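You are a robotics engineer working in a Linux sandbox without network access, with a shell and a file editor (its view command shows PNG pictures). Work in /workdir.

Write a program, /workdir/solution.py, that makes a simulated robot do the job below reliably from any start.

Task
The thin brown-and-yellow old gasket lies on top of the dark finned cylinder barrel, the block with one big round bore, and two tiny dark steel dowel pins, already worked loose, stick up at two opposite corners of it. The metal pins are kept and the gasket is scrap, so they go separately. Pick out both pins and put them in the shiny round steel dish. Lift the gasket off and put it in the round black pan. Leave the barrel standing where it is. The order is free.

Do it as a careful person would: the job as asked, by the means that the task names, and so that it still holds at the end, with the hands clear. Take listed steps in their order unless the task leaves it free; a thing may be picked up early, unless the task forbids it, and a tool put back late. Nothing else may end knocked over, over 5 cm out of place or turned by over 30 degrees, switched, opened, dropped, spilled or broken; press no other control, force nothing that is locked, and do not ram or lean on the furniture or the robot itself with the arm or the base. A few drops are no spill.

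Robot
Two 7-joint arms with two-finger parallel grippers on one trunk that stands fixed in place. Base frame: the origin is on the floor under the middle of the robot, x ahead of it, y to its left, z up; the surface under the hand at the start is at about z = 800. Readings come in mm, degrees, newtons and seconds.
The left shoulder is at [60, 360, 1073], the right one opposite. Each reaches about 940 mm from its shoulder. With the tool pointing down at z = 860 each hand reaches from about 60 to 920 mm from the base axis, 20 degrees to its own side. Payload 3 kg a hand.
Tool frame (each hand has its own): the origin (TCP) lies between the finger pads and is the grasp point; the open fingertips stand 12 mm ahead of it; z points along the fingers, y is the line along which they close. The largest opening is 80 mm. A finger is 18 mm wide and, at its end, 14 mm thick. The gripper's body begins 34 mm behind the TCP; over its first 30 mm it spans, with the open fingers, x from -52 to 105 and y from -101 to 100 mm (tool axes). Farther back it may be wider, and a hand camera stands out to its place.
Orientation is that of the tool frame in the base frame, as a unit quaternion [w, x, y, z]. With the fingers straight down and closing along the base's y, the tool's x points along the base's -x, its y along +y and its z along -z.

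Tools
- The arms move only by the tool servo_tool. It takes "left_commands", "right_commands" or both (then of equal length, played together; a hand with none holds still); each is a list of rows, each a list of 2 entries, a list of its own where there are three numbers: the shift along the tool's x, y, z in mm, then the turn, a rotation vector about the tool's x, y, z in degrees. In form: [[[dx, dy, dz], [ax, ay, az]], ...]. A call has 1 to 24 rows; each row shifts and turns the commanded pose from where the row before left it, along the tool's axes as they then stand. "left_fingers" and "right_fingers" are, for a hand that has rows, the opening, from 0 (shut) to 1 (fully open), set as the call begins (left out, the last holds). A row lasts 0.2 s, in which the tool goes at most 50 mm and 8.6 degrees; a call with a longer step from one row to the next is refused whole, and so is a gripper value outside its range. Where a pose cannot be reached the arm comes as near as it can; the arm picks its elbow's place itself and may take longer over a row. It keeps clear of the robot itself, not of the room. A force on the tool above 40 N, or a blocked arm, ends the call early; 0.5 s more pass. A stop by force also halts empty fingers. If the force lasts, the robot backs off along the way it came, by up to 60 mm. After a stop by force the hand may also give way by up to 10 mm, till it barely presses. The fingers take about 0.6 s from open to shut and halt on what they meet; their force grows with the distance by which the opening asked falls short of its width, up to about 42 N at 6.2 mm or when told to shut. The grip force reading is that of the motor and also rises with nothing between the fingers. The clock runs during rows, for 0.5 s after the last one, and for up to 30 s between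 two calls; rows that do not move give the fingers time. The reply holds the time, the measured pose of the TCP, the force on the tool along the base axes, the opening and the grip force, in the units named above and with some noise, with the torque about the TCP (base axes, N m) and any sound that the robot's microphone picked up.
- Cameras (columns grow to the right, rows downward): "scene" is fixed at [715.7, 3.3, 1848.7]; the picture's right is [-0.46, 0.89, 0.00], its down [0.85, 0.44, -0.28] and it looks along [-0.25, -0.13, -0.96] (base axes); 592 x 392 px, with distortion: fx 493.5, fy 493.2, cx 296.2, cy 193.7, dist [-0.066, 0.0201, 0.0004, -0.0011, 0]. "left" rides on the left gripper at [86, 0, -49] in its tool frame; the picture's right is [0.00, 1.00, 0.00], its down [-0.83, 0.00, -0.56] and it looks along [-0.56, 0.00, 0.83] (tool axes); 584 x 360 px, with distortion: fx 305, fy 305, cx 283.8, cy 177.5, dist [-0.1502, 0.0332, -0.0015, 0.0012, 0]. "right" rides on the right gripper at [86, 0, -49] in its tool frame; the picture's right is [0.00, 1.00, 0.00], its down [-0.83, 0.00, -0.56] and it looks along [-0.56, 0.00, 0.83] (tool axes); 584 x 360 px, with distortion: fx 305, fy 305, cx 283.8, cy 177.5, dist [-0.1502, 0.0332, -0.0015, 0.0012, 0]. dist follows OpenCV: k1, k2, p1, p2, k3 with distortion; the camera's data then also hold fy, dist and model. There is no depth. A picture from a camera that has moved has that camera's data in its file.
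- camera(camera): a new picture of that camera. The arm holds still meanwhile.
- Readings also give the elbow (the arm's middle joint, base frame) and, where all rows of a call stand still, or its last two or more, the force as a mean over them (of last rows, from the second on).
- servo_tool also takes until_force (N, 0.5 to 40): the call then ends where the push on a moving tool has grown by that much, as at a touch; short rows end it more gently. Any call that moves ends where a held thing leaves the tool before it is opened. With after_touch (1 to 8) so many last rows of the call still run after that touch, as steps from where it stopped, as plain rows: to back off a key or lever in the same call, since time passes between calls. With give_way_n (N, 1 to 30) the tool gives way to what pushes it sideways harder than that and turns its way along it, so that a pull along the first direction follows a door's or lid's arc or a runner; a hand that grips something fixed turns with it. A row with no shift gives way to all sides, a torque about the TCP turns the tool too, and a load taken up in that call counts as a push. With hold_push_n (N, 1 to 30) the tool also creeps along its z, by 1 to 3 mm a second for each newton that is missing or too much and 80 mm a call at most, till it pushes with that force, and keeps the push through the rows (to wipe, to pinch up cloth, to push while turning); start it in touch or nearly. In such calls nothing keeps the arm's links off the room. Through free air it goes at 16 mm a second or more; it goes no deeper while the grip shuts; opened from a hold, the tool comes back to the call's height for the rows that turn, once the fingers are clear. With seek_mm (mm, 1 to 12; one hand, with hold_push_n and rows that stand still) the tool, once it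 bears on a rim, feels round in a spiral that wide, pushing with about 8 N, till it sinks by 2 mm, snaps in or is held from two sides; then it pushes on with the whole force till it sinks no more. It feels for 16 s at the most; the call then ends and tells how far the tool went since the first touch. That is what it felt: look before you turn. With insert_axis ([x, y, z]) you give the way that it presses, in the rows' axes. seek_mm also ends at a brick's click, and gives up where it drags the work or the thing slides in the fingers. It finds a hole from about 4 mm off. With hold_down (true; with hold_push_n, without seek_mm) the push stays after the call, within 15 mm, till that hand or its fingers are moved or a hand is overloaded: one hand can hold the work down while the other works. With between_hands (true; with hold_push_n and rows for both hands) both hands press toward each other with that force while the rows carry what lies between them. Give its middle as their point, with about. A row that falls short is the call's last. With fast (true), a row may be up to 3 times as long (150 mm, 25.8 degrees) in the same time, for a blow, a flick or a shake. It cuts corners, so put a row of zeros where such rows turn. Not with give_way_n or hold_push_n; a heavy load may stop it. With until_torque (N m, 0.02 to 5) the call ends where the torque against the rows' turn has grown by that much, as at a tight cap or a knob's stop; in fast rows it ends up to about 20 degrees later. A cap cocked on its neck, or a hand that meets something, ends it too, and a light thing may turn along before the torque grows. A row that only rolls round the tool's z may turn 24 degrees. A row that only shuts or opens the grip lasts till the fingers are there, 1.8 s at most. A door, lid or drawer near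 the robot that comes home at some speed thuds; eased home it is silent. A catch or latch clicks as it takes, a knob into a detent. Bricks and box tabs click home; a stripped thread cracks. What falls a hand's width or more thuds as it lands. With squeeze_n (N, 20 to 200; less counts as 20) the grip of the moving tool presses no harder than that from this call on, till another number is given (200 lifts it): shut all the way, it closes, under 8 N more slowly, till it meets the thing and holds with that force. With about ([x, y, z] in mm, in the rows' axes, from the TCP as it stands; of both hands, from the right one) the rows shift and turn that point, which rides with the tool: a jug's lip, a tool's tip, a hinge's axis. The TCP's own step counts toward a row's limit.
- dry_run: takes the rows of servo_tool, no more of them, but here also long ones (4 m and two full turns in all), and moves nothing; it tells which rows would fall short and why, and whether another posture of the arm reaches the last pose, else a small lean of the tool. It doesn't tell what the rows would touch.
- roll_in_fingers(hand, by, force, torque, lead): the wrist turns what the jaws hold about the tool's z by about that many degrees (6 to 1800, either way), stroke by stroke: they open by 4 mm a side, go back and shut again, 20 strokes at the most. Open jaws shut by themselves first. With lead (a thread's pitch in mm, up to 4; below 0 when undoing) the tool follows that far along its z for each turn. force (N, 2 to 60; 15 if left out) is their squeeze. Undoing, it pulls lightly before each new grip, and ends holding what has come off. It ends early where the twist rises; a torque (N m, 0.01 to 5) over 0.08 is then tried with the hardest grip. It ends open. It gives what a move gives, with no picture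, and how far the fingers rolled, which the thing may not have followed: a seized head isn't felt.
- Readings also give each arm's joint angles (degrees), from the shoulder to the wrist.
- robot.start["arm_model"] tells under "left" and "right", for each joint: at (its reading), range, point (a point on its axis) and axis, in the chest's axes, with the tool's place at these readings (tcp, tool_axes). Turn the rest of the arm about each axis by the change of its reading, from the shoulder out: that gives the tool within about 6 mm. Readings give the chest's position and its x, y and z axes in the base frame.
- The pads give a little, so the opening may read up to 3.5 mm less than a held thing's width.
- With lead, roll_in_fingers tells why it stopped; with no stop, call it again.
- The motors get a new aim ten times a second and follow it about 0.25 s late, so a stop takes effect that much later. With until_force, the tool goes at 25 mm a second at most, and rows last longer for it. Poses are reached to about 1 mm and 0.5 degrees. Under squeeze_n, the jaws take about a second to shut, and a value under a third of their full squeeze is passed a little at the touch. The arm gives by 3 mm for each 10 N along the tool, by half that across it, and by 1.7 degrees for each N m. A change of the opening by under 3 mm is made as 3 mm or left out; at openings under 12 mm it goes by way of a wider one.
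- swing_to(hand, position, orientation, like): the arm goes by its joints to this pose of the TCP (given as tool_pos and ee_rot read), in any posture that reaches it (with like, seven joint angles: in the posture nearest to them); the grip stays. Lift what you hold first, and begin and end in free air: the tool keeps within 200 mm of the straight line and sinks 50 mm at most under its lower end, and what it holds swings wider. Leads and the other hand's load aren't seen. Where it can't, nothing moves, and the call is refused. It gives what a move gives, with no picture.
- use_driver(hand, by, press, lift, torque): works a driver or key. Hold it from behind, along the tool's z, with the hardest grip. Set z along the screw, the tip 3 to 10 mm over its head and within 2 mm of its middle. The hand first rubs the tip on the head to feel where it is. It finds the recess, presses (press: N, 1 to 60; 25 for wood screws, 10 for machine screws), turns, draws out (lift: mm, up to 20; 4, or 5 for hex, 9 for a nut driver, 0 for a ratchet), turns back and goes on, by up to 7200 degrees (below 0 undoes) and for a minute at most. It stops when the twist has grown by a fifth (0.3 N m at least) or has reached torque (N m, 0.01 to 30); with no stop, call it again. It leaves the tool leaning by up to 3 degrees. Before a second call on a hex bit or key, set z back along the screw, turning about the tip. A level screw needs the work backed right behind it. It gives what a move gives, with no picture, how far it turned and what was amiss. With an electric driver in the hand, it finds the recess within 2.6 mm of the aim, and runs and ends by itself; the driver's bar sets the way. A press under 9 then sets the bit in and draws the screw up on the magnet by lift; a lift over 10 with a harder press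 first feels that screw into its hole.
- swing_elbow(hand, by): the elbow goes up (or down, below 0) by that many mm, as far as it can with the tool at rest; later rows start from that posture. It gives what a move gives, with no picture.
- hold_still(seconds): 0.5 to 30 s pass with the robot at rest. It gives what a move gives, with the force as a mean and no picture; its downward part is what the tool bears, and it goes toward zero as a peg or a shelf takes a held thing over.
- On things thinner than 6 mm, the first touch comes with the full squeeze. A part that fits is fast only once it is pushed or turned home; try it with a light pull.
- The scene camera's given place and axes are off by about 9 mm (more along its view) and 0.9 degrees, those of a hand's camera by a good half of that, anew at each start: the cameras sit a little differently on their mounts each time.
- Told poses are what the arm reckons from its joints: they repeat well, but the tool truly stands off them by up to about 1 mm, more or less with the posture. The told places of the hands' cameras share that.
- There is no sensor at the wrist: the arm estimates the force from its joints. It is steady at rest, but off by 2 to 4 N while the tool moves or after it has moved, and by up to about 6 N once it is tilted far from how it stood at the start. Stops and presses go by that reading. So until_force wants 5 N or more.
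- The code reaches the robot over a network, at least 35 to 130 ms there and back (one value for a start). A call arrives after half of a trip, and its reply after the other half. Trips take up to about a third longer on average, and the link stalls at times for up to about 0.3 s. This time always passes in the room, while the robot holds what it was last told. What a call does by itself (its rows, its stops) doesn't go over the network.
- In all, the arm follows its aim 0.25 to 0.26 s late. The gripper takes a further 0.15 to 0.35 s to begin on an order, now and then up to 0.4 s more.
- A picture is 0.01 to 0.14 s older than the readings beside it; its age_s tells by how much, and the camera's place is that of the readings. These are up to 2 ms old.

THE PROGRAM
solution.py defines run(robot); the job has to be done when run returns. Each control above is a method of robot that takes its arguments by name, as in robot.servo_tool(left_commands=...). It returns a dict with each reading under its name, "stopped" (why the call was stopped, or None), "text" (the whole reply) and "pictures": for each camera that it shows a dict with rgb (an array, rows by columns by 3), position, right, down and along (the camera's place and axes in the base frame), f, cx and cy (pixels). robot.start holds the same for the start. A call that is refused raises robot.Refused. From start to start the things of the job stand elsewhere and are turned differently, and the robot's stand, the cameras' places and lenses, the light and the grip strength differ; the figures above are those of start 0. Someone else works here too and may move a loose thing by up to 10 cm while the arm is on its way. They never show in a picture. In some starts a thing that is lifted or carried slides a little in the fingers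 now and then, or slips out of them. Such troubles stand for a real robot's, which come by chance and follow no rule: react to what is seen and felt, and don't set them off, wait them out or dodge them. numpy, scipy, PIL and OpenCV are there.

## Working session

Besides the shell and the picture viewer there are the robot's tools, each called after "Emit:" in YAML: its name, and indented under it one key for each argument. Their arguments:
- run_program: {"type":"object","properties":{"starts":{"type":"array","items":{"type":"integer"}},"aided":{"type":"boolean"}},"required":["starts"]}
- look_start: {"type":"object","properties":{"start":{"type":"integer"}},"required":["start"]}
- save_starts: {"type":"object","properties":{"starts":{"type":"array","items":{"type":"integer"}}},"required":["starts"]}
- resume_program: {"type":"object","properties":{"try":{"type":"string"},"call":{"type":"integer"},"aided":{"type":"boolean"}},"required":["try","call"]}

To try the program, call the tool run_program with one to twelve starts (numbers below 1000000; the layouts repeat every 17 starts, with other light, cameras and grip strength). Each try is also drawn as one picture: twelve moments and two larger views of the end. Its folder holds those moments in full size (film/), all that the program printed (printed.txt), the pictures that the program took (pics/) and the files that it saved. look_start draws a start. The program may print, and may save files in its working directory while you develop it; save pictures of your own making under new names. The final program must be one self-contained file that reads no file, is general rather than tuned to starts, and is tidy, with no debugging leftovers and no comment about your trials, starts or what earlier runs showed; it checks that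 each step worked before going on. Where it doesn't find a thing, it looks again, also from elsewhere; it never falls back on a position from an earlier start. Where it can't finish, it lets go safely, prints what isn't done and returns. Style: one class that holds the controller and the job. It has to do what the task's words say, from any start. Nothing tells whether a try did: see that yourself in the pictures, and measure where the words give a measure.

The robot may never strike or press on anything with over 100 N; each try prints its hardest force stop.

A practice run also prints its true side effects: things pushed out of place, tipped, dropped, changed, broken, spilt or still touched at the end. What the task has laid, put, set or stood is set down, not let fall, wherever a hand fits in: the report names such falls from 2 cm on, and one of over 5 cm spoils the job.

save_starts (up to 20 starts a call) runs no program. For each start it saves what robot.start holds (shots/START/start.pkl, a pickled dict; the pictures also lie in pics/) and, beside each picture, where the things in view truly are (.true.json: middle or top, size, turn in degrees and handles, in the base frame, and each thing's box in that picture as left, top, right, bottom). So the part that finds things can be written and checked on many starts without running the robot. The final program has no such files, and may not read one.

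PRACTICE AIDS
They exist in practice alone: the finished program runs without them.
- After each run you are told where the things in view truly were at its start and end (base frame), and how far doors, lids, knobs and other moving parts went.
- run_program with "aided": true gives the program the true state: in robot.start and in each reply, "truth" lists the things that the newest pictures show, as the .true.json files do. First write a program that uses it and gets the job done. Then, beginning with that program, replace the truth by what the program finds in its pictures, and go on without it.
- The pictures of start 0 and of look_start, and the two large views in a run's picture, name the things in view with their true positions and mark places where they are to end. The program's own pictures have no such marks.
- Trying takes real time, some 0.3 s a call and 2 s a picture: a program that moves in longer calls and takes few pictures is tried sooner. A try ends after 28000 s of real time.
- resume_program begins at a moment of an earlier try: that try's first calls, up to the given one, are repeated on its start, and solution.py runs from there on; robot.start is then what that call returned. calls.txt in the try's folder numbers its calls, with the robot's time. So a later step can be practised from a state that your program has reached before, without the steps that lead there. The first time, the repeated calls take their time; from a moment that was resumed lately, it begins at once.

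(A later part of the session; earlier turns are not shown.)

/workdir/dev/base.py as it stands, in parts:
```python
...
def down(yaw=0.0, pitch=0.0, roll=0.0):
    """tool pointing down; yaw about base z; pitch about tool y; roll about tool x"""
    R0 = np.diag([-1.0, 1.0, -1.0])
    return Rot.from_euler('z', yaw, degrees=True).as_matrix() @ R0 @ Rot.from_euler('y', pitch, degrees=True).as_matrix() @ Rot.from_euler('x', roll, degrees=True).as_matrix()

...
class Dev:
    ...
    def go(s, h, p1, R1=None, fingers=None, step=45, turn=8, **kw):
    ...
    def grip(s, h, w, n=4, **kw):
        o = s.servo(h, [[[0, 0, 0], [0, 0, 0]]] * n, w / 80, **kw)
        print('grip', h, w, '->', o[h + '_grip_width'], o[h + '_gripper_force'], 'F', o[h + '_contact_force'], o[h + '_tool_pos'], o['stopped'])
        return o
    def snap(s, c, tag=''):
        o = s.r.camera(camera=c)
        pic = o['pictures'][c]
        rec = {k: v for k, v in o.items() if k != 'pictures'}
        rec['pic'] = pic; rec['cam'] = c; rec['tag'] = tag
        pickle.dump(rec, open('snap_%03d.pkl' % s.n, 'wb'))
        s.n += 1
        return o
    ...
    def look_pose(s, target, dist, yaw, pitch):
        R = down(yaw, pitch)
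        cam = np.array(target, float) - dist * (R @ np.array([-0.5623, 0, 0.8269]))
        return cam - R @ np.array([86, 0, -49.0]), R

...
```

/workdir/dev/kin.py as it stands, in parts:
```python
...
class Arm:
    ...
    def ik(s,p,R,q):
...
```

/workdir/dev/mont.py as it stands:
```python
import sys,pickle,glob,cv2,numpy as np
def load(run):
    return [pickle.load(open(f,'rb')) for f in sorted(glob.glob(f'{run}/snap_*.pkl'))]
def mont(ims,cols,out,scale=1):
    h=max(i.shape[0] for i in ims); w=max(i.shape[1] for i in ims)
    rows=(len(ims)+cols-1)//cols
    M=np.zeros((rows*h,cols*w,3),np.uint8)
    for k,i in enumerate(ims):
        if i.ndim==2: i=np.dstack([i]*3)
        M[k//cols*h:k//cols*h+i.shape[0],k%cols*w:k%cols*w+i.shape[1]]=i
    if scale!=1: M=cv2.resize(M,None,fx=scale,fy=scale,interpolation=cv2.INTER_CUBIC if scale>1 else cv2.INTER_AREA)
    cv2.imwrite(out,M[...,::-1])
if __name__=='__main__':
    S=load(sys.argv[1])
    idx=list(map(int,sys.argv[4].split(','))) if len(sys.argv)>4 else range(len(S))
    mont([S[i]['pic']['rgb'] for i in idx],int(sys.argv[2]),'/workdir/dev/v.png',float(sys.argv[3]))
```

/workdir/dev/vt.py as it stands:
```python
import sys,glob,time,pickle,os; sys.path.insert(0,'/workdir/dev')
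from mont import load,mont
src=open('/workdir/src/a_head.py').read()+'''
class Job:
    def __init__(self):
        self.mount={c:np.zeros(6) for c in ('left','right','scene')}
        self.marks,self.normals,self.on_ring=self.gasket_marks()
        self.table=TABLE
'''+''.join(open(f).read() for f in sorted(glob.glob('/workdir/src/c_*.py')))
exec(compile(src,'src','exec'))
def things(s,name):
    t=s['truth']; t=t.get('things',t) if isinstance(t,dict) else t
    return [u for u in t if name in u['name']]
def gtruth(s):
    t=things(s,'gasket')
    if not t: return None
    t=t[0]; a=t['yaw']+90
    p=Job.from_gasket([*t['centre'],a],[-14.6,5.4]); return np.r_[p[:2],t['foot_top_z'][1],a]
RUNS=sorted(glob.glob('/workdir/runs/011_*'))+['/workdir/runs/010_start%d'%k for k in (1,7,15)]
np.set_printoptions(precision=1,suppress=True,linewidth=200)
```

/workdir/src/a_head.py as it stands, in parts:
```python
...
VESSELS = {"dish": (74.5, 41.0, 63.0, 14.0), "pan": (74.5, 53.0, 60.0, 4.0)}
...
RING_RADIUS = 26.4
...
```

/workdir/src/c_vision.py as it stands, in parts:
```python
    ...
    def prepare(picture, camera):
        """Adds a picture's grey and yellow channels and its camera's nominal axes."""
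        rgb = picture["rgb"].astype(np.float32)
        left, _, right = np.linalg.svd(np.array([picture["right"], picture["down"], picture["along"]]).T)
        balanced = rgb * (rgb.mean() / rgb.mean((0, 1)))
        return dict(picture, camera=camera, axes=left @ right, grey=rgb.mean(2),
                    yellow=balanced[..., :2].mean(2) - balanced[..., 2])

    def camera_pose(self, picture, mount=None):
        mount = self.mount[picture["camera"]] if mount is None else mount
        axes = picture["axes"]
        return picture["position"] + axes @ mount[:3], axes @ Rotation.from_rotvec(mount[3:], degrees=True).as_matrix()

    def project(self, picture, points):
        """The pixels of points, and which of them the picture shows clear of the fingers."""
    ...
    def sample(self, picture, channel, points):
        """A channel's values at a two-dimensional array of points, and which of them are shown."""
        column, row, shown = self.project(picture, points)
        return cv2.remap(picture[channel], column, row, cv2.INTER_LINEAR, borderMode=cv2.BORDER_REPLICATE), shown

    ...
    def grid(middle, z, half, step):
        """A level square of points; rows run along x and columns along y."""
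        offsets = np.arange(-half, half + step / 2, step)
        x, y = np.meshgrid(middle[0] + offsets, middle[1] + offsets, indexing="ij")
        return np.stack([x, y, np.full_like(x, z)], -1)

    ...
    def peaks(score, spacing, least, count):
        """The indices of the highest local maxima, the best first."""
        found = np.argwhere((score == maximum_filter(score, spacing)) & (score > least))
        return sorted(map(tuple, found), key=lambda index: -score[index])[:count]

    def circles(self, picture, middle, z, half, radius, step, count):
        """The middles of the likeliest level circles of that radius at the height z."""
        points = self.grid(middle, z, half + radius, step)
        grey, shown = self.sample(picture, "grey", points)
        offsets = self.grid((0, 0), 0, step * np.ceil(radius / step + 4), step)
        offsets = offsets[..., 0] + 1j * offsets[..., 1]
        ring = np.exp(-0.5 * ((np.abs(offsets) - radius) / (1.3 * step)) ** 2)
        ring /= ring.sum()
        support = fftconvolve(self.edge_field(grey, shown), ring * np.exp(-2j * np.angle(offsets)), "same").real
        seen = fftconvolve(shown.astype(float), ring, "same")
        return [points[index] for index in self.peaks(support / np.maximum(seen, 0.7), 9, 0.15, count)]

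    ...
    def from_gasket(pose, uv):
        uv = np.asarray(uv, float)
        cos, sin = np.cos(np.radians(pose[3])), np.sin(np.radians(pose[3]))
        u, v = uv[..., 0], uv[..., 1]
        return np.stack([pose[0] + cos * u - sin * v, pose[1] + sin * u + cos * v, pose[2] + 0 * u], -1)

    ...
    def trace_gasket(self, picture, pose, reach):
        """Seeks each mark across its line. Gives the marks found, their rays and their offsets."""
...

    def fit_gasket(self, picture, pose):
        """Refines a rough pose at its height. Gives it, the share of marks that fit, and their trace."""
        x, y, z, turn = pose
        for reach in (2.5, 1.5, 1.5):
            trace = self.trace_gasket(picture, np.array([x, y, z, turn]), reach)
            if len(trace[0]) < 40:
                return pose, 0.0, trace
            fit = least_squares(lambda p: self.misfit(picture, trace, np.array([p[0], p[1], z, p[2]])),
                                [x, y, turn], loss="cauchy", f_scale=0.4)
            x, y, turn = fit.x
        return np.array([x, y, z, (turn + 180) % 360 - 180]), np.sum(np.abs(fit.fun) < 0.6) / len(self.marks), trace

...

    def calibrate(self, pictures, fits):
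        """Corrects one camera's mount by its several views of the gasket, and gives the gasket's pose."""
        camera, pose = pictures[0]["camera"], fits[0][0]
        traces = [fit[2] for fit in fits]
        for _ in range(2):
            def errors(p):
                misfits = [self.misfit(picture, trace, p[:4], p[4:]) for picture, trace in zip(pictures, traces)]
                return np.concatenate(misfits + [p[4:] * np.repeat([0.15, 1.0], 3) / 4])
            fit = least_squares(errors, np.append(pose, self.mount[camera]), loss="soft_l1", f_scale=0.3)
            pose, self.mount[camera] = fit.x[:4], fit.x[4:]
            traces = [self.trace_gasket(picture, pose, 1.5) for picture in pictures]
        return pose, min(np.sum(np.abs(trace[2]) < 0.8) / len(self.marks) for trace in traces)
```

View /workdir/dev/v.png

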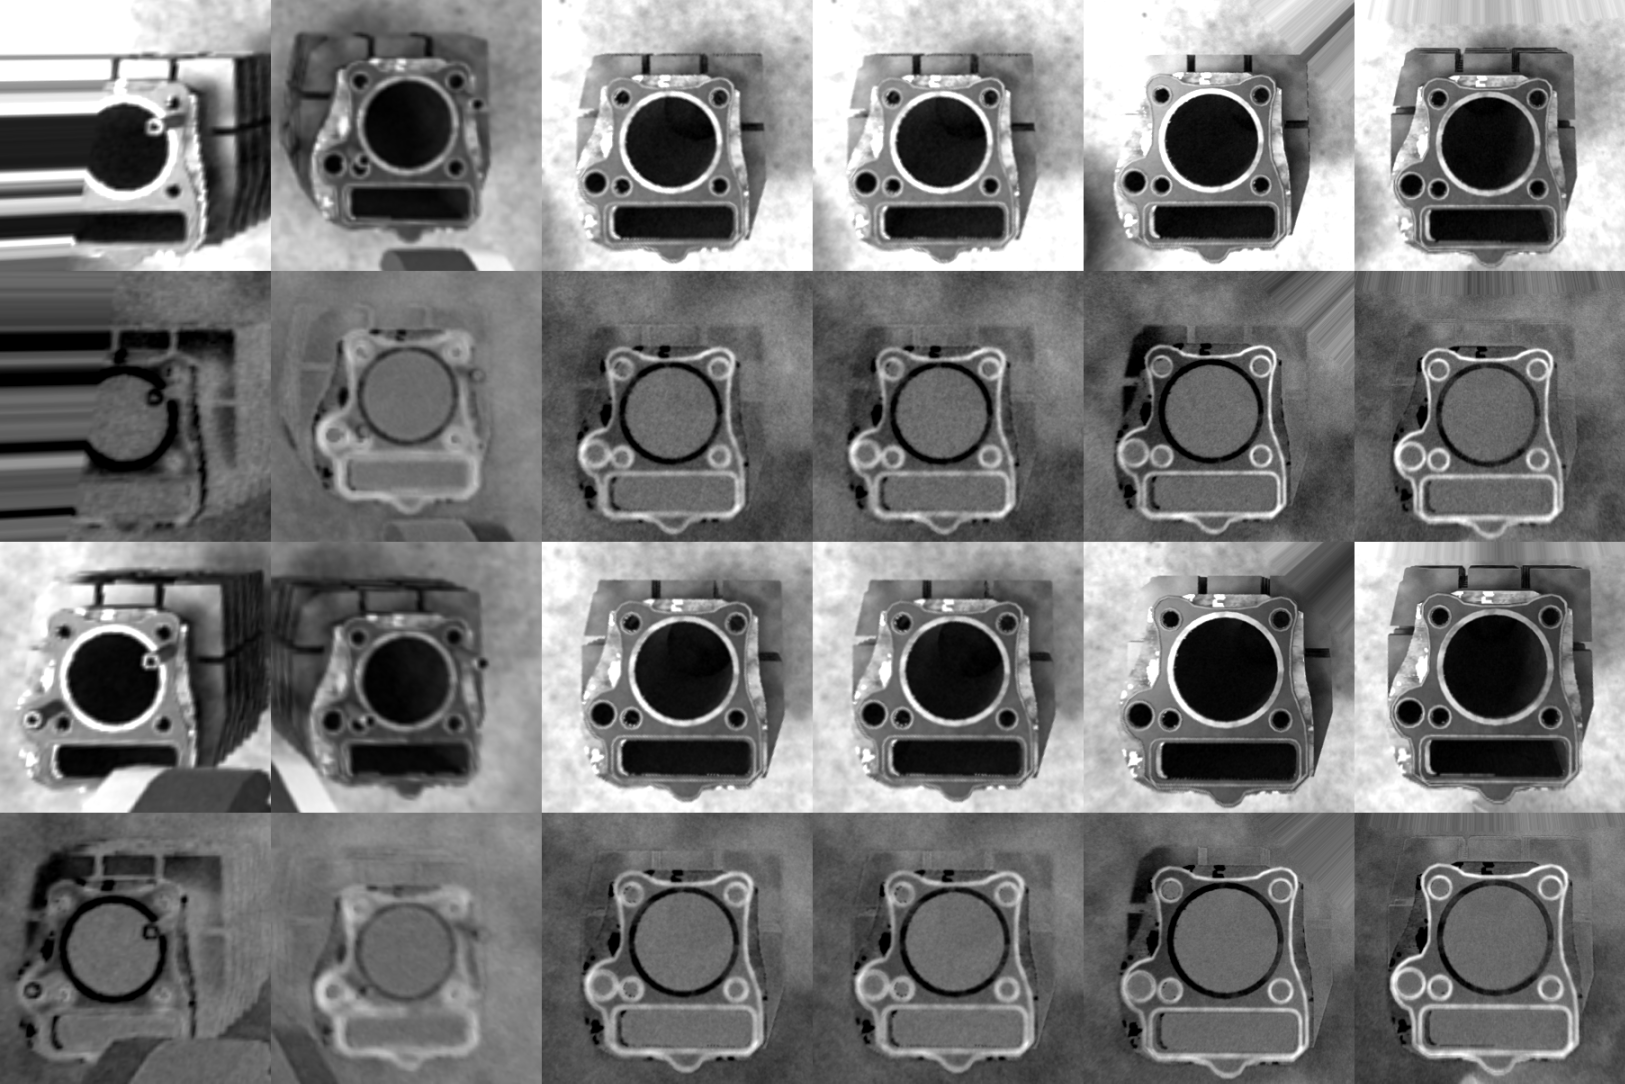

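```bash
cd /workdir; python3 - <<'E'
s=open('src/c_vision.py').read()
a=s.index("    def fit_gasket("); b=s.index("    def calibrate(")
s=s[:a]+'''    def fit_gasket(self, picture, pose, z, slack):
        """Refines a rough pose. Gives it, the share of the marks that fit, and their trace."""
        for reach in (2.5, 1.5, 1.5):
            trace = self.trace_gasket(picture, pose, reach)
            if len(trace[0]) < 40:
                return pose, 0.0, trace
            misfit = lambda p: self.misfit(picture, trace, p)
            pose = least_squares(lambda p: np.append(misfit(p), 0.3 * (p[2] - z) / (slack + 0.01)), pose,
                                 loss="soft_l1", f_scale=0.3).x
        return pose, np.sum(np.abs(misfit(pose)) < 0.6) / len(self.marks), trace

    def find_gasket(self, picture, middle, z, half, slack=0.0):
        """The best fit of a gasket that lies level within slack of the height z: (pose, share, trace)."""
        best = (None, 0.0, None)
        origin, _ = self.camera_pose(picture)
        turns = np.arange(-180, 180, 2.0)
        beads = np.array([self.from_gasket((0, 0, 0, turn), self.marks[~self.on_ring]) for turn in turns])
        ridges = dict(picture, yellow=np.clip(picture["yellow"] - cv2.GaussianBlur(picture["yellow"], (0, 0), 3), -4, 4))
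        for circle in self.circles(picture, middle, z, half, RING_RADIUS, 1.0 if half < 200 else 1.5, 4):
            centres = [circle + shift + rise * (origin - circle) / (origin[2] - z)
                       for shift in self.grid((0, 0), 0, 1.5, 1.5).reshape(-1, 3)
                       for rise in np.unique(slack * np.linspace(-1, 1, 7))]
            scores = np.array([np.mean(np.prod(self.sample(ridges, "yellow", centre + beads), 0), 1) for centre in centres])
            centre, turn = np.unravel_index(scores.argmax(), scores.shape)
            best = max(best, self.fit_gasket(picture, np.append(centres[centre], turns[turn]), z, slack), key=lambda fit: fit[1])
            if best[1] > 0.65:
                break
        return best

'''+s[b:]
open('src/c_vision.py','w').write(s)
E
cat > dev/v1.py <<'E'
from vt import *
M={}
for r in RUNS:
    S=load(r); J=Job(); out=[]
    t0=time.time()
    for s in S[:2]:
        f=J.find_gasket(J.prepare(s['pic'],s['cam']),(600,0),889,400,12)
        out.append('none' if f[0] is None else '%.2f %s'%(f[1],(f[0]-gtruth(S[2]))[[0,1]].round()))
    t1=time.time()
    for cam in ('right','left'):
        C=[s for s in S if s['tag']=='cal' and s['cam']==cam]; g=gtruth(C[0])
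        P=[J.prepare(s['pic'],cam) for s in C]; F=[J.find_gasket(p,g,889,30,12) for p in P]
        out.append(' '.join('%.2f'%f[1] for f in F))
        pose,q=J.calibrate([p for p,f in zip(P,F) if f[1]>.5],[f for f in F if f[1]>.5])
        out.append('%s %.2f'%(pose-g,q))
    M[r]=dict(J.mount)
    print(r[-3:],' | '.join(out),'%.1f %.1f'%(t1-t0,time.time()-t1))
pickle.dump(M,open('mounts.pkl','wb'))
print(np.array([np.r_[m['left'],m['right']] for m in M.values()]).std(0))
E
cd dev; python3 v1.py
```

```text
t10 0.30 [ 6. -3.] | 0.35 [-3.  5.] | 0.76 0.90 0.96 0.87 | [-1.   1.1  0.6  1. ] 0.85 | 0.91 0.91 0.96 0.96 | [ 0.4 -0.5 -0.7  0.2] 0.93 0.8 0.9
t11 0.26 [-30.  51.] | 0.19 [ 7. 10.] | 0.79 0.93 0.82 0.85 | [0.2 0.1 0.6 0.3] 0.83 | 0.88 0.89 0.94 0.96 | [-1.9  0.4  0.3  0.4] 0.92 0.8 0.9
t12 0.54 [-5. -4.] | 0.52 [ 1. -8.] | 0.85 0.91 0.94 0.89 | [-0.7  0.7  0.9  0.1] 0.90 | 0.94 0.99 0.98 0.95 | [0.2 0.1 1.4 0.2] 0.95 0.8 1.0
t13 0.52 [-8. -1.] | 0.52 [-2.  2.] | 0.93 0.90 0.90 0.89 | [-0.8  0.8  0.8  0.4] 0.90 | 0.86 0.98 0.95 0.95 | [ 0.2 -1.6  0.3  0.3] 0.90 0.8 0.9
t14 0.49 [ 0. -1.] | 0.50 [ 7. -1.] | 0.91 0.90 0.81 0.87 | [-0.   0.3  2.2  0.6] 0.81 | 0.87 0.97 0.95 0.95 | [-0.8  2.2 -0.4  0.5] 0.94 0.8 1.0
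t16 0.51 [-0. -2.] | 0.39 [-2.  3.] | 0.74 0.92 0.94 0.87 | [-0.3  0.7  1.3  0.5] 0.80 | 0.90 0.98 0.96 0.96 | [-1.3 -0.3 -1.1  0.1] 0.94 0.8 0.9
rt2 0.62 [-5.  5.] | 0.39 [-4.  1.] | 0.93 0.92 0.90 0.89 | [-0.6 -0.2  1.   0.1] 0.90 | 0.94 0.98 0.96 0.95 | [-2.   0.8  0.4  0.1] 0.95 0.8 0.9
rt3 0.33 [-118.  177.] | 0.30 [-118.   96.] | 0.88 0.92 0.92 0.89 | [ 0.   0.  -0.1  0.4] 0.90 | 0.92 0.92 0.96 0.93 | [-0.7 -0.9 -1.8  0.3] 0.94 0.8 0.9
rt5 0.54 [-2. -1.] | 0.51 [0. 4.] | 0.77 0.91 0.90 0.87 | [-0.6  1.7  2.2  0.6] 0.86 | 0.89 0.98 0.94 0.93 | [-1.5 -1.4 -0.1  0.2] 0.94 0.8 1.0
rt6 0.23 [4. 6.] | 0.27 [-166.   92.] | 0.87 0.93 0.97 0.90 | [-0.9  0.2  1.   0.1] 0.90 | 0.92 0.92 0.95 0.95 | [ 0.5  1.2 -0.6  0.5] 0.95 0.8 0.9
rt8 0.52 [-3.  0.] | 0.41 [ 1. -3.] | 0.83 0.91 0.93 0.86 | [0.3 0.6 0.5 0.1] 0.89 | 0.87 0.98 0.96 0.94 | [-0.1 -1.2  0.6  0.5] 0.90 0.8 0.9
rt9 0.36 [-9. 15.] | 0.48 [ 2. -9.] | 0.88 0.91 0.89 0.89 | [-0.5 -0.2  0.7 -0.1] 0.89 | 0.80 0.91 0.94 0.95 | [0.2 2.5 2.1 0.4] 0.88 0.8 1.0
rt1 0.53 [-3. -5.] | 0.46 [-7.  4.] | 0.82 0.92 0.97 0.87 | [-1.1 -0.2 -0.2  0.4] 0.89 | 0.95 0.96 0.96 0.96 | [ 0.7 -1.1  1.  -0. ] 0.96 0.9 0.9
rt7 0.43 [-2. -1.] | 0.47 [2. 5.] | 0.90 0.92 0.83 0.88 | [-0.8 -0.1  0.7  0.4] 0.83 | 0.88 0.86 0.96 0.96 | [ 0.6  2.  -2.1  0.4] 0.89 0.8 1.0
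t15 0.45 [-0.  2.] | 0.44 [-2.  1.] | 0.86 0.91 0.94 0.90 | [-0.2  1.1  0.9  0.5] 0.90 | 0.90 0.89 0.97 0.96 | [-1.3 -0.3 -0.   0.3] 0.90 0.8 1.0
[2.8 3.  7.  0.4 0.3 0.3 3.  3.5 5.6 0.4 0.2 0.4]
```

```bash
cd /workdir/dev; cat > k3.py <<'E'
from kin import *
def lp(t,d,yaw,pitch):
    R=down(yaw,pitch); cam=np.array(t,float)-d*(R@np.array([-0.5623,0,0.8269])); return cam-R@np.array([86,0,-49.]),R
for h in ('left','right'):
    A=Arm(h)
    for t in ((480,48,889),(680,-50,889),(630,-100,889),(530,100,889)):
        out=[]
        for pitch in (0,25):
          o=[]
          for yaw in (-90,-45,0,45,90,135,180):
            q=A.at.copy()
            for k in (.33,.66,1): q,m,e=A.ik(*lp(t,160,yaw*k,pitch*k),q)
            o.append(f'{yaw}:{int(m)}/{int(np.degrees(q[6]))}')
          out.append(' '.join(o))
        print(h,t[:2],' || '.join(out))
E
python3 k3.py
```

```text
left (480, 48) -90:43/-52 -45:42/-7 0:43/37 45:37/81 90:-1/119 135:-1/119 180:-1/119 || -90:62/-31 -45:72/-1 0:67/27 45:50/54 90:31/87 135:4/114 180:-1/119
left (680, -50) -90:58/-55 -45:58/-10 0:58/33 45:52/66 90:19/99 135:-1/119 180:-1/119 || -90:-1/-54 -45:-1/-11 0:-1/33 45:47/62 90:36/82 135:-1/119 180:-1/119
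left (630, -100) -90:60/-48 -45:61/-4 0:60/37 45:50/68 90:15/103 135:-1/119 180:-1/119 || -90:-1/-49 -45:-1/-6 0:-1/38 45:52/62 90:33/85 135:-1/119 180:-1/119
left (530, 100) -90:46/-60 -45:45/-14 0:45/30 45:46/72 90:13/105 135:0/118 180:-1/119 || -90:62/-38 -45:74/-7 0:72/22 45:56/49 90:37/81 135:13/105 180:-1/119
right (480, 48) -90:23/95 -45:52/66 0:56/45 45:55/4 90:56/-40 135:56/-84 180:57/-127 || -90:39/79 -45:61/57 0:70/33 45:64/2 90:70/-28 135:60/-58 180:42/-95
right (680, -50) -90:30/88 -45:60/58 0:68/27 45:68/-15 90:68/-59 135:67/-103 180:63/-142 || -90:45/73 -45:57/53 0:-1/26 45:-1/-18 90:54/-51 135:70/-80 180:60/-117
right (630, -100) -90:36/82 -45:60/58 0:65/26 45:65/-17 90:65/-61 135:66/-105 180:65/-143 || -90:51/67 -45:70/48 0:58/19 45:57/-15 90:68/-46 135:60/-76 180:45/-115
right (530, 100) -90:18/100 -45:51/67 0:73/43 45:73/4 90:73/-39 135:72/-83 180:70/-125 || -90:35/83 -45:60/58 0:55/35 45:42/0 90:56/-35 135:71/-64 180:57/-97
```

```bash
cd /workdir; python3 - <<'E'
s=open('src/c_vision.py').read()
s=s.replace('''        """The middles of the likeliest level circles of that radius at the height z."""''','''        """The likeliest level circles of that radius at the height z, as (middle, support)."""''')
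s=s.replace('''        return [points[index] for index in self.peaks(support / np.maximum(seen, 0.7), 9, 0.15, count)]''','''        support = support / np.maximum(seen, 0.6) * (np.abs(points - points.mean((0, 1))).max(2) <= half)
        return [(points[index], support[index]) for index in self.peaks(support, 9, 0.15, count)]''')
s=s.replace("        for circle in self.circles(","        for circle, _ in self.circles(")
open('src/c_vision.py','w').write(s)
E
cat > dev/v3.py <<'E'
from vt import *
M=pickle.load(open('mounts.pkl','rb'))
rows=[]
def feats(J,p,c,name):
    R,H,r,h=VESSELS[name]
    a=np.linspace(0,2*np.pi,72,endpoint=False); d=np.stack([np.cos(a),np.sin(a),0*a],-1)
    inn,s1=J.sample(p,'grey',c+np.arange(5,71,3.)[:,None,None]*d)
    out,s2=J.sample(p,'grey',c+np.arange(85,125,4.)[:,None,None]*d)
    if s1.mean()<.2 or s2.mean()<.1: return None
    o=np.median(out[s2])
    f=J.circles(p,c,800+h,4,r,1.5,1)
    return np.percentile(inn[s1],30)/o,np.percentile(inn[s1],70)/o,s1.mean(),f[0][1] if f else 0
for r in RUNS:
    S=load(r); J=Job()
    for i,s in enumerate(S):
        if s['tag'] not in('survey','dishheld','dishpins','pan','overpan','panend'): continue
        if s['tag']!='survey': J.mount=M[r]
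        p=J.prepare(s['pic'],s['cam'])
        for name,key in (('dish','parts dish'),('pan','drain pan')):
            t=things(s,key); t=np.array(t[0]['centre'][:2]) if t else np.array([9e3,9e3])
            for c,sup in J.circles(p,(600,0),800+VESSELS[name][1],520,74.5,2.,4):
                f=feats(J,p,c,name)
                if f is None: continue
                other=things(s,'drain pan' if name=='dish' else 'parts dish')
                rows.append((name,s['tag'],np.linalg.norm(c[:2]-t),sup,*f,r[-3:],i,bool(other) and np.linalg.norm(c[:2]-other[0]['centre'][:2])<40))
pickle.dump(rows,open('rows.pkl','wb'))
np.set_printoptions(precision=2)
for name in('dish','pan'):
    for tag in ('survey','dishheld','dishpins','pan','overpan','panend'):
        A=np.array([r[2:8] for r in rows if r[0]==name and r[1]==tag and r[2]<12])
        if len(A): print(name,tag,len(A),'min',A.min(0),'max',A.max(0))
    B=sorted([r for r in rows if r[0]==name and r[2]>40 and not r[-1]],key=lambda r:-r[3])[:8]
    for b in B: print('   false',b[1],np.array(b[2:8]),b[8:10])
E
cd dev; time python3 v3.py
```

```text
dish survey 11 min [2.55 0.56 0.96 1.28 0.47 0.48] max [11.77  0.77  1.7   1.92  1.    0.83]
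dish dishheld 27 min [1.58 0.42 1.02 1.31 0.33 0.45] max [4.53 0.67 1.96 1.98 1.   0.71]
dish dishpins 41 min [0.71 0.49 0.9  1.29 0.78 0.56] max [5.7  0.71 1.29 1.93 1.   0.78]
   false survey [407.66   0.65   0.47   0.64   0.6    0.35] ('t11', 1)
   false survey [543.25   0.6    0.46   0.64   0.61   0.34] ('rt6', 1)
   false survey [387.05   0.59   0.19   0.29   0.74   0.49] ('t12', 1)
   false survey [230.65   0.55   0.47   0.63   0.61   0.36] ('rt3', 1)
   false survey [307.99   0.51   0.31   0.59   0.78   0.31] ('t11', 1)
   false survey [238.14   0.51   0.1    0.57   0.99   0.3 ] ('t10', 1)
   false survey [621.13   0.49   0.57   0.79   0.45   0.26] ('t11', 0)
   false survey [228.54   0.49   0.13   0.56   0.98   0.38] ('rt7', 1)
pan survey 19 min [0.71 0.62 0.11 0.19 0.3  0.42] max [8.75 0.93 0.25 0.38 1.   0.84]
pan pan 15 min [0.71 0.82 0.15 0.25 0.98 0.7 ] max [3.81 0.92 0.2  0.31 1.   0.82]
pan overpan 15 min [0.71 0.75 0.06 0.24 0.86 0.73] max [3.54 0.86 0.16 0.49 1.   0.81]
pan panend 15 min [1.58 0.81 0.1  0.21 0.93 0.7 ] max [3.81 0.93 0.14 0.45 1.   0.81]
   false survey [434.08   0.66   0.46   0.64   0.55   0.3 ] ('t11', 1)
   false survey [383.05   0.61   0.44   0.64   0.56   0.3 ] ('rt6', 1)
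   false survey [385.31   0.57   0.44   0.63   0.57   0.32] ('rt3', 1)
   false survey [50.62  0.55  0.19  0.29  0.71  0.  ] ('t12', 1)
   false survey [171.02   0.51   0.58   0.79   0.43   0.34] ('t11', 0)
   false survey [381.53   0.49   0.19   0.58   0.96   0.23] ('rt9', 1)
   false survey [271.91   0.48   0.29   0.59   0.75   0.2 ] ('t11', 1)
   false overpan [217.76   0.48   0.41   0.69   0.76   0.  ] ('t16', 28)
real	0m31.207s
user	0m27.476s
sys	0m4.120s
```

```bash
cd /workdir; cat > dev/e12.py <<'E'
import io,contextlib
def run(robot):
    with contextlib.redirect_stdout(io.StringIO()): main(robot)
def main(robot):
    d = Dev(robot); h='right'
    d.go('left', [420, 470, 1150], down(-20))
    def look(t,dist,yaw,pitch,tag):
        p,R=d.look_pose(t,dist,yaw,pitch); d.go(h,p,R); return d.things(d.snap(h,tag))
    T=look([620,-100,850],380,45,10,'wide')
    g=np.array(T['old head gasket'][0]['centre'])
    for dist,yaw,pitch in ((170,-50,22),(160,0,0),(160,80,0)): T.update(look(g,dist,yaw,pitch,'cal'))
    rng=np.random.default_rng(int(g[0]+g[1]))
    dish=np.array(T['steel parts dish'][0]['centre']) if 'steel parts dish' in T else np.array([0,0,0])
    for k in range(2):
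        pin = g + [(0, -24, 7), (-30, 36, 7)][k]
        R = down(45)
        d.go(h, [pin[0], pin[1], 950], R, fingers=26/80)
        d.go(h, [pin[0], pin[1], 914], R); d.go(h, [pin[0], pin[1], 904], R, step=5)
        d.grip(h, 0, 4, squeeze_n=20)
        d.go(h, [pin[0], pin[1], 925], R, step=10)
        if k==0:
            while True:
                s=g+[rng.uniform(-130,100),rng.uniform(-330,-190),0]
                if np.linalg.norm((s-dish)[:2])>135: break
        else: s=s+[25,-20,0]
        R=down(0,-40*k)
        d.go(h,[s[0],s[1],930],R); d.go(h,[s[0],s[1],818+22*k],R,step=20); d.grip(h,40,3); d.go(h,[s[0],s[1],950],R,step=30)
    s[2]=800
    d.grip(h,80,1)
    for dist,yaw,pitch in ((270,45,20),(190,-40,12),(190,30,0),(190,100,12),(130,100,10),(130,10,0)): look(s+[-12,10,0],dist,yaw,pitch,'table')
E
cat dev/base.py dev/e12.py > solution.py
```

```text
(no output)
```

Emit:
run_program:
  starts: [0,2,3,4,7,10,13,15]
  aided: true

```text
start 0: the program ran to its end; ended at 60 s after 40 calls; force stops 0; side effects: none; picture: runs/015_start0/film.png
truly, at the start (base frame, mm): dowel pin middle [545.0, -30.0, 896.0], turned -90.0 degrees; steel parts dish middle [684.0, -271.0, 821.0], turned -70.0 degrees; dowel pin middle [515.0, 30.0, 896.0], turned -90.0 degrees; old head gasket middle [545.0, -6.0, 889.0], turned -90.0 degrees; drain pan middle [493.0, 160.0, 826.0], turned 96.0 degrees; cylinder barrel middle [540.0, -2.0, 844.0], turned -90.0 degrees; petrol bottle middle [782.0, 79.0, 843.0], turned 149.0 degrees
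truly, at the end (base frame, mm): dowel pin middle [329.0, -268.0, 807.0], turned -143.0 degrees; steel parts dish middle [684.0, -271.0, 821.0], turned -70.0 degrees; dowel pin middle [412.0, -295.0, 804.0], turned -90.0 degrees; old head gasket middle [545.0, -6.0, 889.0], turned -90.0 degrees; drain pan middle [493.0, 160.0, 826.0], turned 96.0 degrees; cylinder barrel middle [540.0, -2.0, 844.0], turned -90.0 degrees; air filter box middle [684.0, 488.0, 843.0], turned -90.0 degrees; pressure plate middle [634.0, 595.0, 812.0], turned -90.0 degrees; large spanner middle [600.0, 675.0, 804.0], turned 144.0 degrees

start 2: the program ran to its end; ended at 55 s after 40 calls; force stops 0; side effects: parts dish was pushed out of place; picture: runs/015_start2/film.png
truly, at the start (base frame, mm): dowel pin middle [545.0, 70.0, 896.0], turned -90.0 degrees; steel parts dish middle [764.0, -143.0, 821.0], turned 118.0 degrees; dowel pin middle [515.0, 130.0, 896.0], turned -90.0 degrees; old head gasket middle [545.0, 94.0, 889.0], turned -90.0 degrees; drain pan middle [480.0, 287.0, 826.0], turned 134.0 degrees; cylinder barrel middle [540.0, 98.0, 844.0], turned -90.0 degrees
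truly, at the end (base frame, mm): dowel pin middle [618.0, -114.0, 804.0], turned -113.0 degrees; steel parts dish middle [711.0, -70.0, 821.0], turned 118.0 degrees; dowel pin middle [660.0, -139.0, 807.0], turned -138.0 degrees; old head gasket middle [545.0, 94.0, 889.0], turned -90.0 degrees; drain pan middle [480.0, 287.0, 826.0], turned 134.0 degrees; cylinder barrel middle [540.0, 98.0, 844.0], turned -90.0 degrees; petrol bottle middle [782.0, 179.0, 843.0], turned 149.0 degrees; scouring pad middle [970.0, -170.0, 805.0]; paint brush middle [930.0, -310.0, 808.0], turned 5.0 degrees; air filter box middle [684.0, 588.0, 843.0], turned -90.0 degrees; wire brush middle [1050.0, -50.0, 820.0], turned -8.0 degrees

start 3: the program ran to its end; ended at 56 s after 40 calls; force stops 0; side effects: none; picture: runs/015_start3/film.png
truly, at the start (base frame, mm): dowel pin middle [695.0, -80.0, 896.0], turned -90.0 degrees; steel parts dish middle [517.0, -349.0, 821.0], turned -68.0 degrees; dowel pin middle [665.0, -20.0, 896.0], turned -90.0 degrees; old head gasket middle [695.0, -56.0, 889.0], turned -90.0 degrees; drain pan middle [595.0, 124.0, 826.0], turned -10.0 degrees; cylinder barrel middle [690.0, -52.0, 844.0], turned -90.0 degrees; air filter box middle [834.0, 438.0, 843.0], turned -90.0 degrees
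truly, at the end (base frame, mm): dowel pin middle [779.0, -269.0, 804.0], turned -90.0 degrees; dowel pin middle [775.0, -288.0, 807.0], turned -46.0 degrees; old head gasket middle [695.0, -56.0, 889.0], turned -90.0 degrees; drain pan middle [595.0, 124.0, 826.0], turned -10.0 degrees; cylinder barrel middle [690.0, -52.0, 844.0], turned -90.0 degrees; petrol bottle middle [932.0, 29.0, 843.0], turned 149.0 degrees; scouring pad middle [1120.0, -320.0, 805.0]; paint brush middle [1080.0, -460.0, 808.0], turned 5.0 degrees; wire brush middle [1200.0, -200.0, 820.0], turned -8.0 degrees

start 4: the program ran to its end; ended at 56 s after 40 calls; force stops 0; side effects: dowel on the floor; picture: runs/015_start4/film.png
truly, at the start (base frame, mm): dowel pin middle [495.0, 20.0, 896.0], turned -90.0 degrees; steel parts dish middle [602.0, -268.0, 821.0], turned 116.0 degrees; dowel pin middle [465.0, 80.0, 896.0], turned -90.0 degrees; old head gasket middle [495.0, 44.0, 889.0], turned -90.0 degrees; drain pan middle [444.0, 283.0, 826.0], turned 61.0 degrees; cylinder barrel middle [490.0, 48.0, 844.0], turned -90.0 degrees; petrol bottle middle [732.0, 129.0, 843.0], turned 149.0 degrees; bottle cap middle [797.0, 238.0, 843.0], turned 149.0 degrees; air filter box middle [634.0, 538.0, 843.0], turned -90.0 degrees; pliers middle [820.0, 420.0, 808.0], turned 38.0 degrees
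truly, at the end (base frame, mm): dowel pin middle [410.0, -159.0, 804.0], turned 56.0 degrees; steel parts dish middle [602.0, -268.0, 821.0], turned 116.0 degrees; dowel pin middle [531.0, -239.0, 4.0], turned -130.0 degrees; old head gasket middle [495.0, 44.0, 889.0], turned -90.0 degrees; drain pan middle [444.0, 283.0, 826.0], turned 61.0 degrees; cylinder barrel middle [490.0, 48.0, 844.0], turned -90.0 degrees; air filter box middle [634.0, 538.0, 843.0], turned -90.0 degrees; large spanner middle [550.0, 725.0, 804.0], turned 144.0 degrees

start 7: the program ran to its end; ended at 56 s after 40 calls; force stops 0; side effects: dowel pin was let fall 3 cm into its place; picture: runs/015_start7/film.png
truly, at the start (base frame, mm): dowel pin middle [645.0, -80.0, 896.0], turned -90.0 degrees; steel parts dish middle [534.0, -230.0, 821.0], turned -5.0 degrees; dowel pin middle [615.0, -20.0, 896.0], turned -90.0 degrees; old head gasket middle [645.0, -56.0, 889.0], turned -90.0 degrees; drain pan middle [471.0, 220.0, 826.0], turned 12.0 degrees; cylinder barrel middle [640.0, -52.0, 844.0], turned -90.0 degrees; air filter box middle [784.0, 438.0, 843.0], turned -90.0 degrees
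truly, at the end (base frame, mm): dowel pin middle [738.0, -356.0, 807.0], turned -136.0 degrees; steel parts dish middle [534.0, -230.0, 821.0], turned -5.0 degrees; dowel pin middle [694.0, -379.0, 804.0], turned 115.0 degrees; old head gasket middle [645.0, -56.0, 889.0], turned -90.0 degrees; drain pan middle [471.0, 220.0, 826.0], turned 12.0 degrees; cylinder barrel middle [640.0, -52.0, 844.0], turned -90.0 degrees; paint brush middle [1030.0, -460.0, 808.0], turned 5.0 degrees; scouring pad middle [1070.0, -320.0, 805.0]; petrol bottle middle [882.0, 29.0, 843.0], turned 149.0 degrees

start 10: the program ran to its end; ended at 56 s after 40 calls; force stops 0; side effects: dowel was dropped, not set down; dowel pin was let fall 6 cm into its place; picture: runs/015_start10/film.png
truly, at the start (base frame, mm): dowel pin middle [645.0, -130.0, 896.0], turned -90.0 degrees; steel parts dish middle [747.0, -310.0, 821.0], turned 69.0 degrees; dowel pin middle [615.0, -70.0, 896.0], turned -90.0 degrees; old head gasket middle [645.0, -106.0, 889.0], turned -90.0 degrees; drain pan middle [494.0, 119.0, 826.0], turned -52.0 degrees; cylinder barrel middle [640.0, -102.0, 844.0], turned -90.0 degrees; air filter box middle [784.0, 388.0, 843.0], turned -90.0 degrees
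truly, at the end (base frame, mm): dowel pin middle [597.0, -317.0, 807.0], turned -130.0 degrees; steel parts dish middle [747.0, -310.0, 821.0], turned 69.0 degrees; dowel pin middle [510.0, -390.0, 804.0], turned -84.0 degrees; old head gasket middle [645.0, -106.0, 889.0], turned -90.0 degrees; drain pan middle [494.0, 119.0, 826.0], turned -52.0 degrees; cylinder barrel middle [640.0, -102.0, 844.0], turned -90.0 degrees

start 13: the program ran to its end; ended at 56 s after 40 calls; force stops 0; side effects: dowel pin was let fall 3 cm into its place; picture: runs/015_start13/film.png
truly, at the start (base frame, mm): dowel pin middle [545.0, 20.0, 896.0], turned -90.0 degrees; steel parts dish middle [492.0, -384.0, 821.0], turned -131.0 degrees; dowel pin middle [515.0, 80.0, 896.0], turned -90.0 degrees; old head gasket middle [545.0, 44.0, 889.0], turned -90.0 degrees; drain pan middle [395.0, 318.0, 826.0], turned -150.0 degrees; cylinder barrel middle [540.0, 48.0, 844.0], turned -90.0 degrees; petrol bottle middle [782.0, 129.0, 843.0], turned 149.0 degrees; bottle cap middle [847.0, 238.0, 843.0], turned 149.0 degrees
truly, at the end (base frame, mm): dowel pin middle [565.0, -249.0, 807.0], turned -135.0 degrees; steel parts dish middle [492.0, -384.0, 821.0], turned -131.0 degrees; dowel pin middle [523.0, -269.0, 804.0], turned -89.0 degrees; old head gasket middle [545.0, 44.0, 889.0], turned -90.0 degrees; drain pan middle [395.0, 318.0, 826.0], turned -150.0 degrees; cylinder barrel middle [540.0, 48.0, 844.0], turned -90.0 degrees; paint brush middle [930.0, -360.0, 808.0], turned 5.0 degrees; scouring pad middle [970.0, -220.0, 805.0]; petrol bottle middle [782.0, 129.0, 843.0], turned 149.0 degrees; air filter box middle [684.0, 538.0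, 843.0], turned -90.0 degrees; pressure plate middle [634.0, 645.0, 812.0], turned -90.0 degrees

start 15: the program ran to its end; ended at 56 s after 40 calls; force stops 0; side effects: dowel pin was let fall 3 cm into its place; picture: runs/015_start15/film.png
truly, at the start (base frame, mm): dowel pin middle [645.0, -30.0, 896.0], turned -90.0 degrees; steel parts dish middle [456.0, -62.0, 821.0], turned -85.0 degrees; dowel pin middle [615.0, 30.0, 896.0], turned -90.0 degrees; old head gasket middle [645.0, -6.0, 889.0], turned -90.0 degrees; drain pan middle [511.0, 239.0, 826.0], turned 69.0 degrees; cylinder barrel middle [640.0, -2.0, 844.0], turned -90.0 degrees
truly, at the end (base frame, mm): dowel pin middle [725.0, -219.0, 807.0], turned -135.0 degrees; steel parts dish middle [456.0, -62.0, 821.0], turned -85.0 degrees; dowel pin middle [754.0, -238.0, 804.0], turned -89.0 degrees; old head gasket middle [645.0, -6.0, 889.0], turned -90.0 degrees; drain pan middle [511.0, 239.0, 826.0], turned 69.0 degrees; cylinder barrel middle [640.0, -2.0, 844.0], turned -90.0 degrees; petrol bottle middle [882.0, 79.0, 843.0], turned 149.0 degrees; scouring pad middle [1070.0, -270.0, 805.0]; paint brush middle [1030.0, -410.0, 808.0], turned 5.0 degrees
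```

```bash
cd /workdir; python3 - <<'E'
import sys; sys.path.insert(0,'dev')
from mont import *
ims=[]
for s in (2,4):
    for f in sorted(glob.glob(f'runs/015_start{s}/film/*.png'))[4:10]:
        im=cv2.imread(f)[...,::-1].copy(); im=cv2.resize(im,(560,int(560*im.shape[0]/im.shape[1]))); cv2.putText(im,f[-10:],(5,20),0,.7,(255,255,0),2); ims.append(im)
mont(ims,3,'dev/v.png',1)
E
```

```text
(no output)
```

View /workdir/dev/v.png

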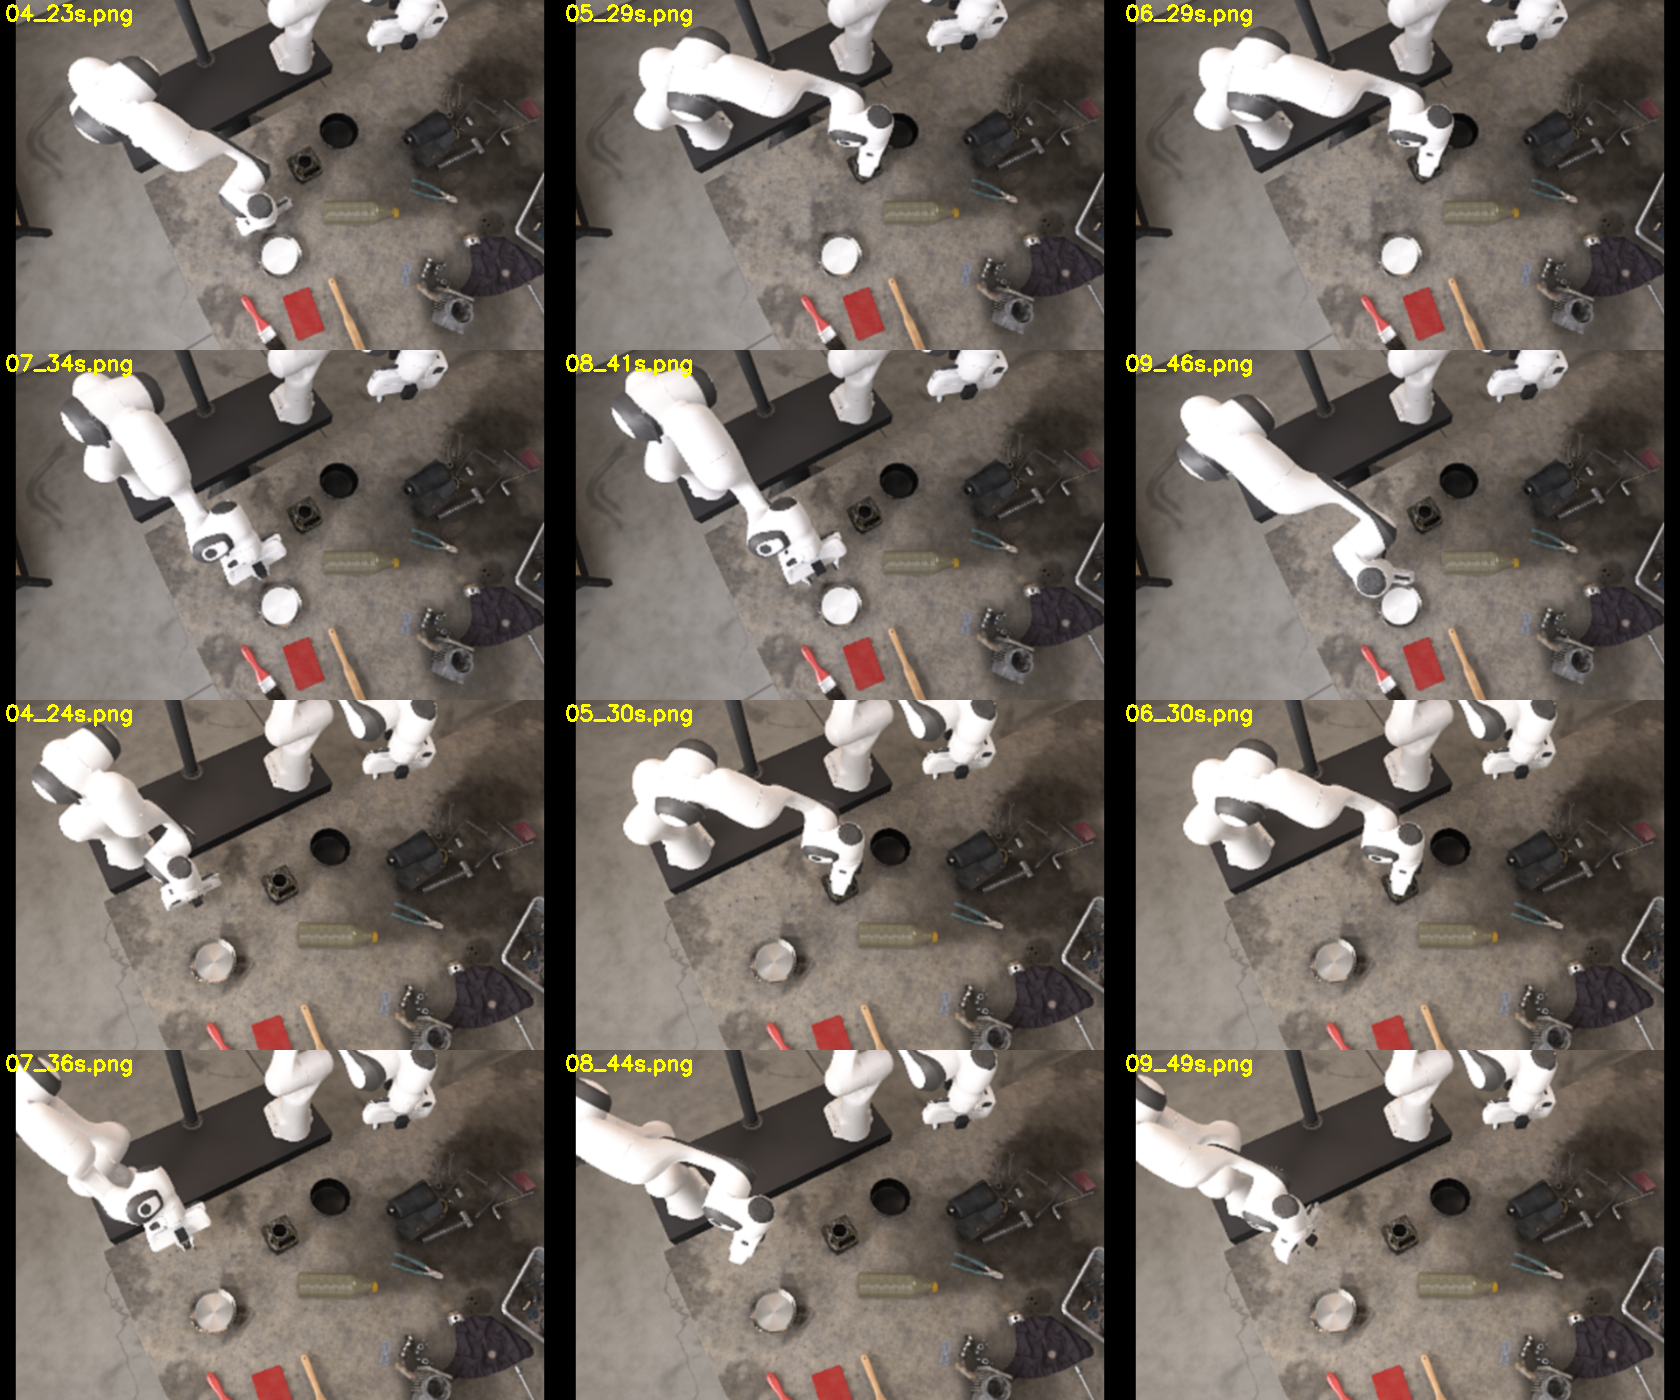

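```bash
cd /workdir/dev; python3 - <<'E'
from vt import *
for r in (2,4,10):
    for s in load(f'/workdir/runs/015_start{r}')[4:]:
        print(r,[t['centre'] for t in things(s,'parts dish')],[t['centre'] for t in things(s,'dowel')],s['pic']['position'].round())
ims=[]
for r in (0,2,3,7,10,13,15):
    S=load(f'/workdir/runs/015_start{r}')[4:]
    for s in S:
        J=Job(); p=J.prepare(s['pic'],'right'); two=[]
        for t in sorted(things(s,'dowel'),key=lambda t:t['centre'][2])[:2]:
            u,v,_=J.project(p,np.array(t['centre'],float))
            two.append(cv2.resize(cv2.getRectSubPix(p['rgb'],(50,50),(float(u),float(v))),None,fx=2.8,fy=2.8,interpolation=cv2.INTER_CUBIC))
        while len(two)<2: two.append(np.zeros((140,140,3),np.uint8))
        ims.append(np.hstack(two))
mont(ims,6,'v.png',1)
E
```

```text
2 [[764.0, -143.0, 821.0]] [[618.0, -114.0, 804.0], [660.0, -139.0, 807.0]] [ 592. -175. 1062.]
2 [[764.0, -143.0, 821.0]] [[618.0, -114.0, 804.0], [660.0, -139.0, 807.0]] [583. -82. 977.]
2 [[764.0, -143.0, 821.0]] [[618.0, -114.0, 804.0], [660.0, -139.0, 807.0]] [ 545. -182.  958.]
2 [[764.0, -143.0, 821.0]] [[618.0, -114.0, 804.0], [660.0, -139.0, 807.0]] [ 651. -200.  976.]
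2 [[711.0, -70.0, 821.0]] [[618.0, -114.0, 804.0], [660.0, -139.0, 807.0]] [ 647. -180.  919.]
2 [[711.0, -70.0, 821.0]] [[618.0, -114.0, 804.0], [660.0, -139.0, 807.0]] [ 566. -141.  909.]
4 [[602.0, -268.0, 821.0]] [[369.0, -226.0, 807.0], [531.0, -239.0, 4.0]] [ 334. -282. 1062.]
4 [[602.0, -268.0, 821.0]] [[369.0, -226.0, 807.0], [531.0, -239.0, 4.0]] [ 327. -189.  976.]
4 [[602.0, -268.0, 821.0]] [[369.0, -226.0, 807.0], [531.0, -239.0, 4.0]] [ 289. -289.  958.]
4 [[602.0, -268.0, 821.0]] [[369.0, -226.0, 807.0], [531.0, -239.0, 4.0]] [ 395. -306.  977.]
4 [[602.0, -268.0, 821.0]] [[403.0, -172.0, 807.0], [531.0, -239.0, 4.0]] [ 391. -288.  920.]
4 [[602.0, -268.0, 821.0]] [[410.0, -159.0, 804.0], [531.0, -239.0, 4.0]] [ 310. -248.  907.]
10 [[747.0, -310.0, 821.0]] [[519.0, -376.0, 807.0], [510.0, -390.0, 804.0]] [ 485. -431. 1062.]
10 [[747.0, -310.0, 821.0]] [[519.0, -376.0, 807.0], [510.0, -390.0, 804.0]] [ 478. -338.  977.]
10 [[747.0, -310.0, 821.0]] [[519.0, -376.0, 807.0], [510.0, -390.0, 804.0]] [ 440. -439.  958.]
10 [[747.0, -310.0, 821.0]] [[519.0, -376.0, 807.0], [510.0, -390.0, 804.0]] [ 544. -457.  976.]
10 [[747.0, -310.0, 821.0]] [[561.0, -344.0, 807.0], [510.0, -390.0, 804.0]] [ 541. -437.  920.]
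10 [[747.0, -310.0, 821.0]] [[597.0, -317.0, 807.0], [510.0, -390.0, 804.0]] [ 460. -397.  907.]
```

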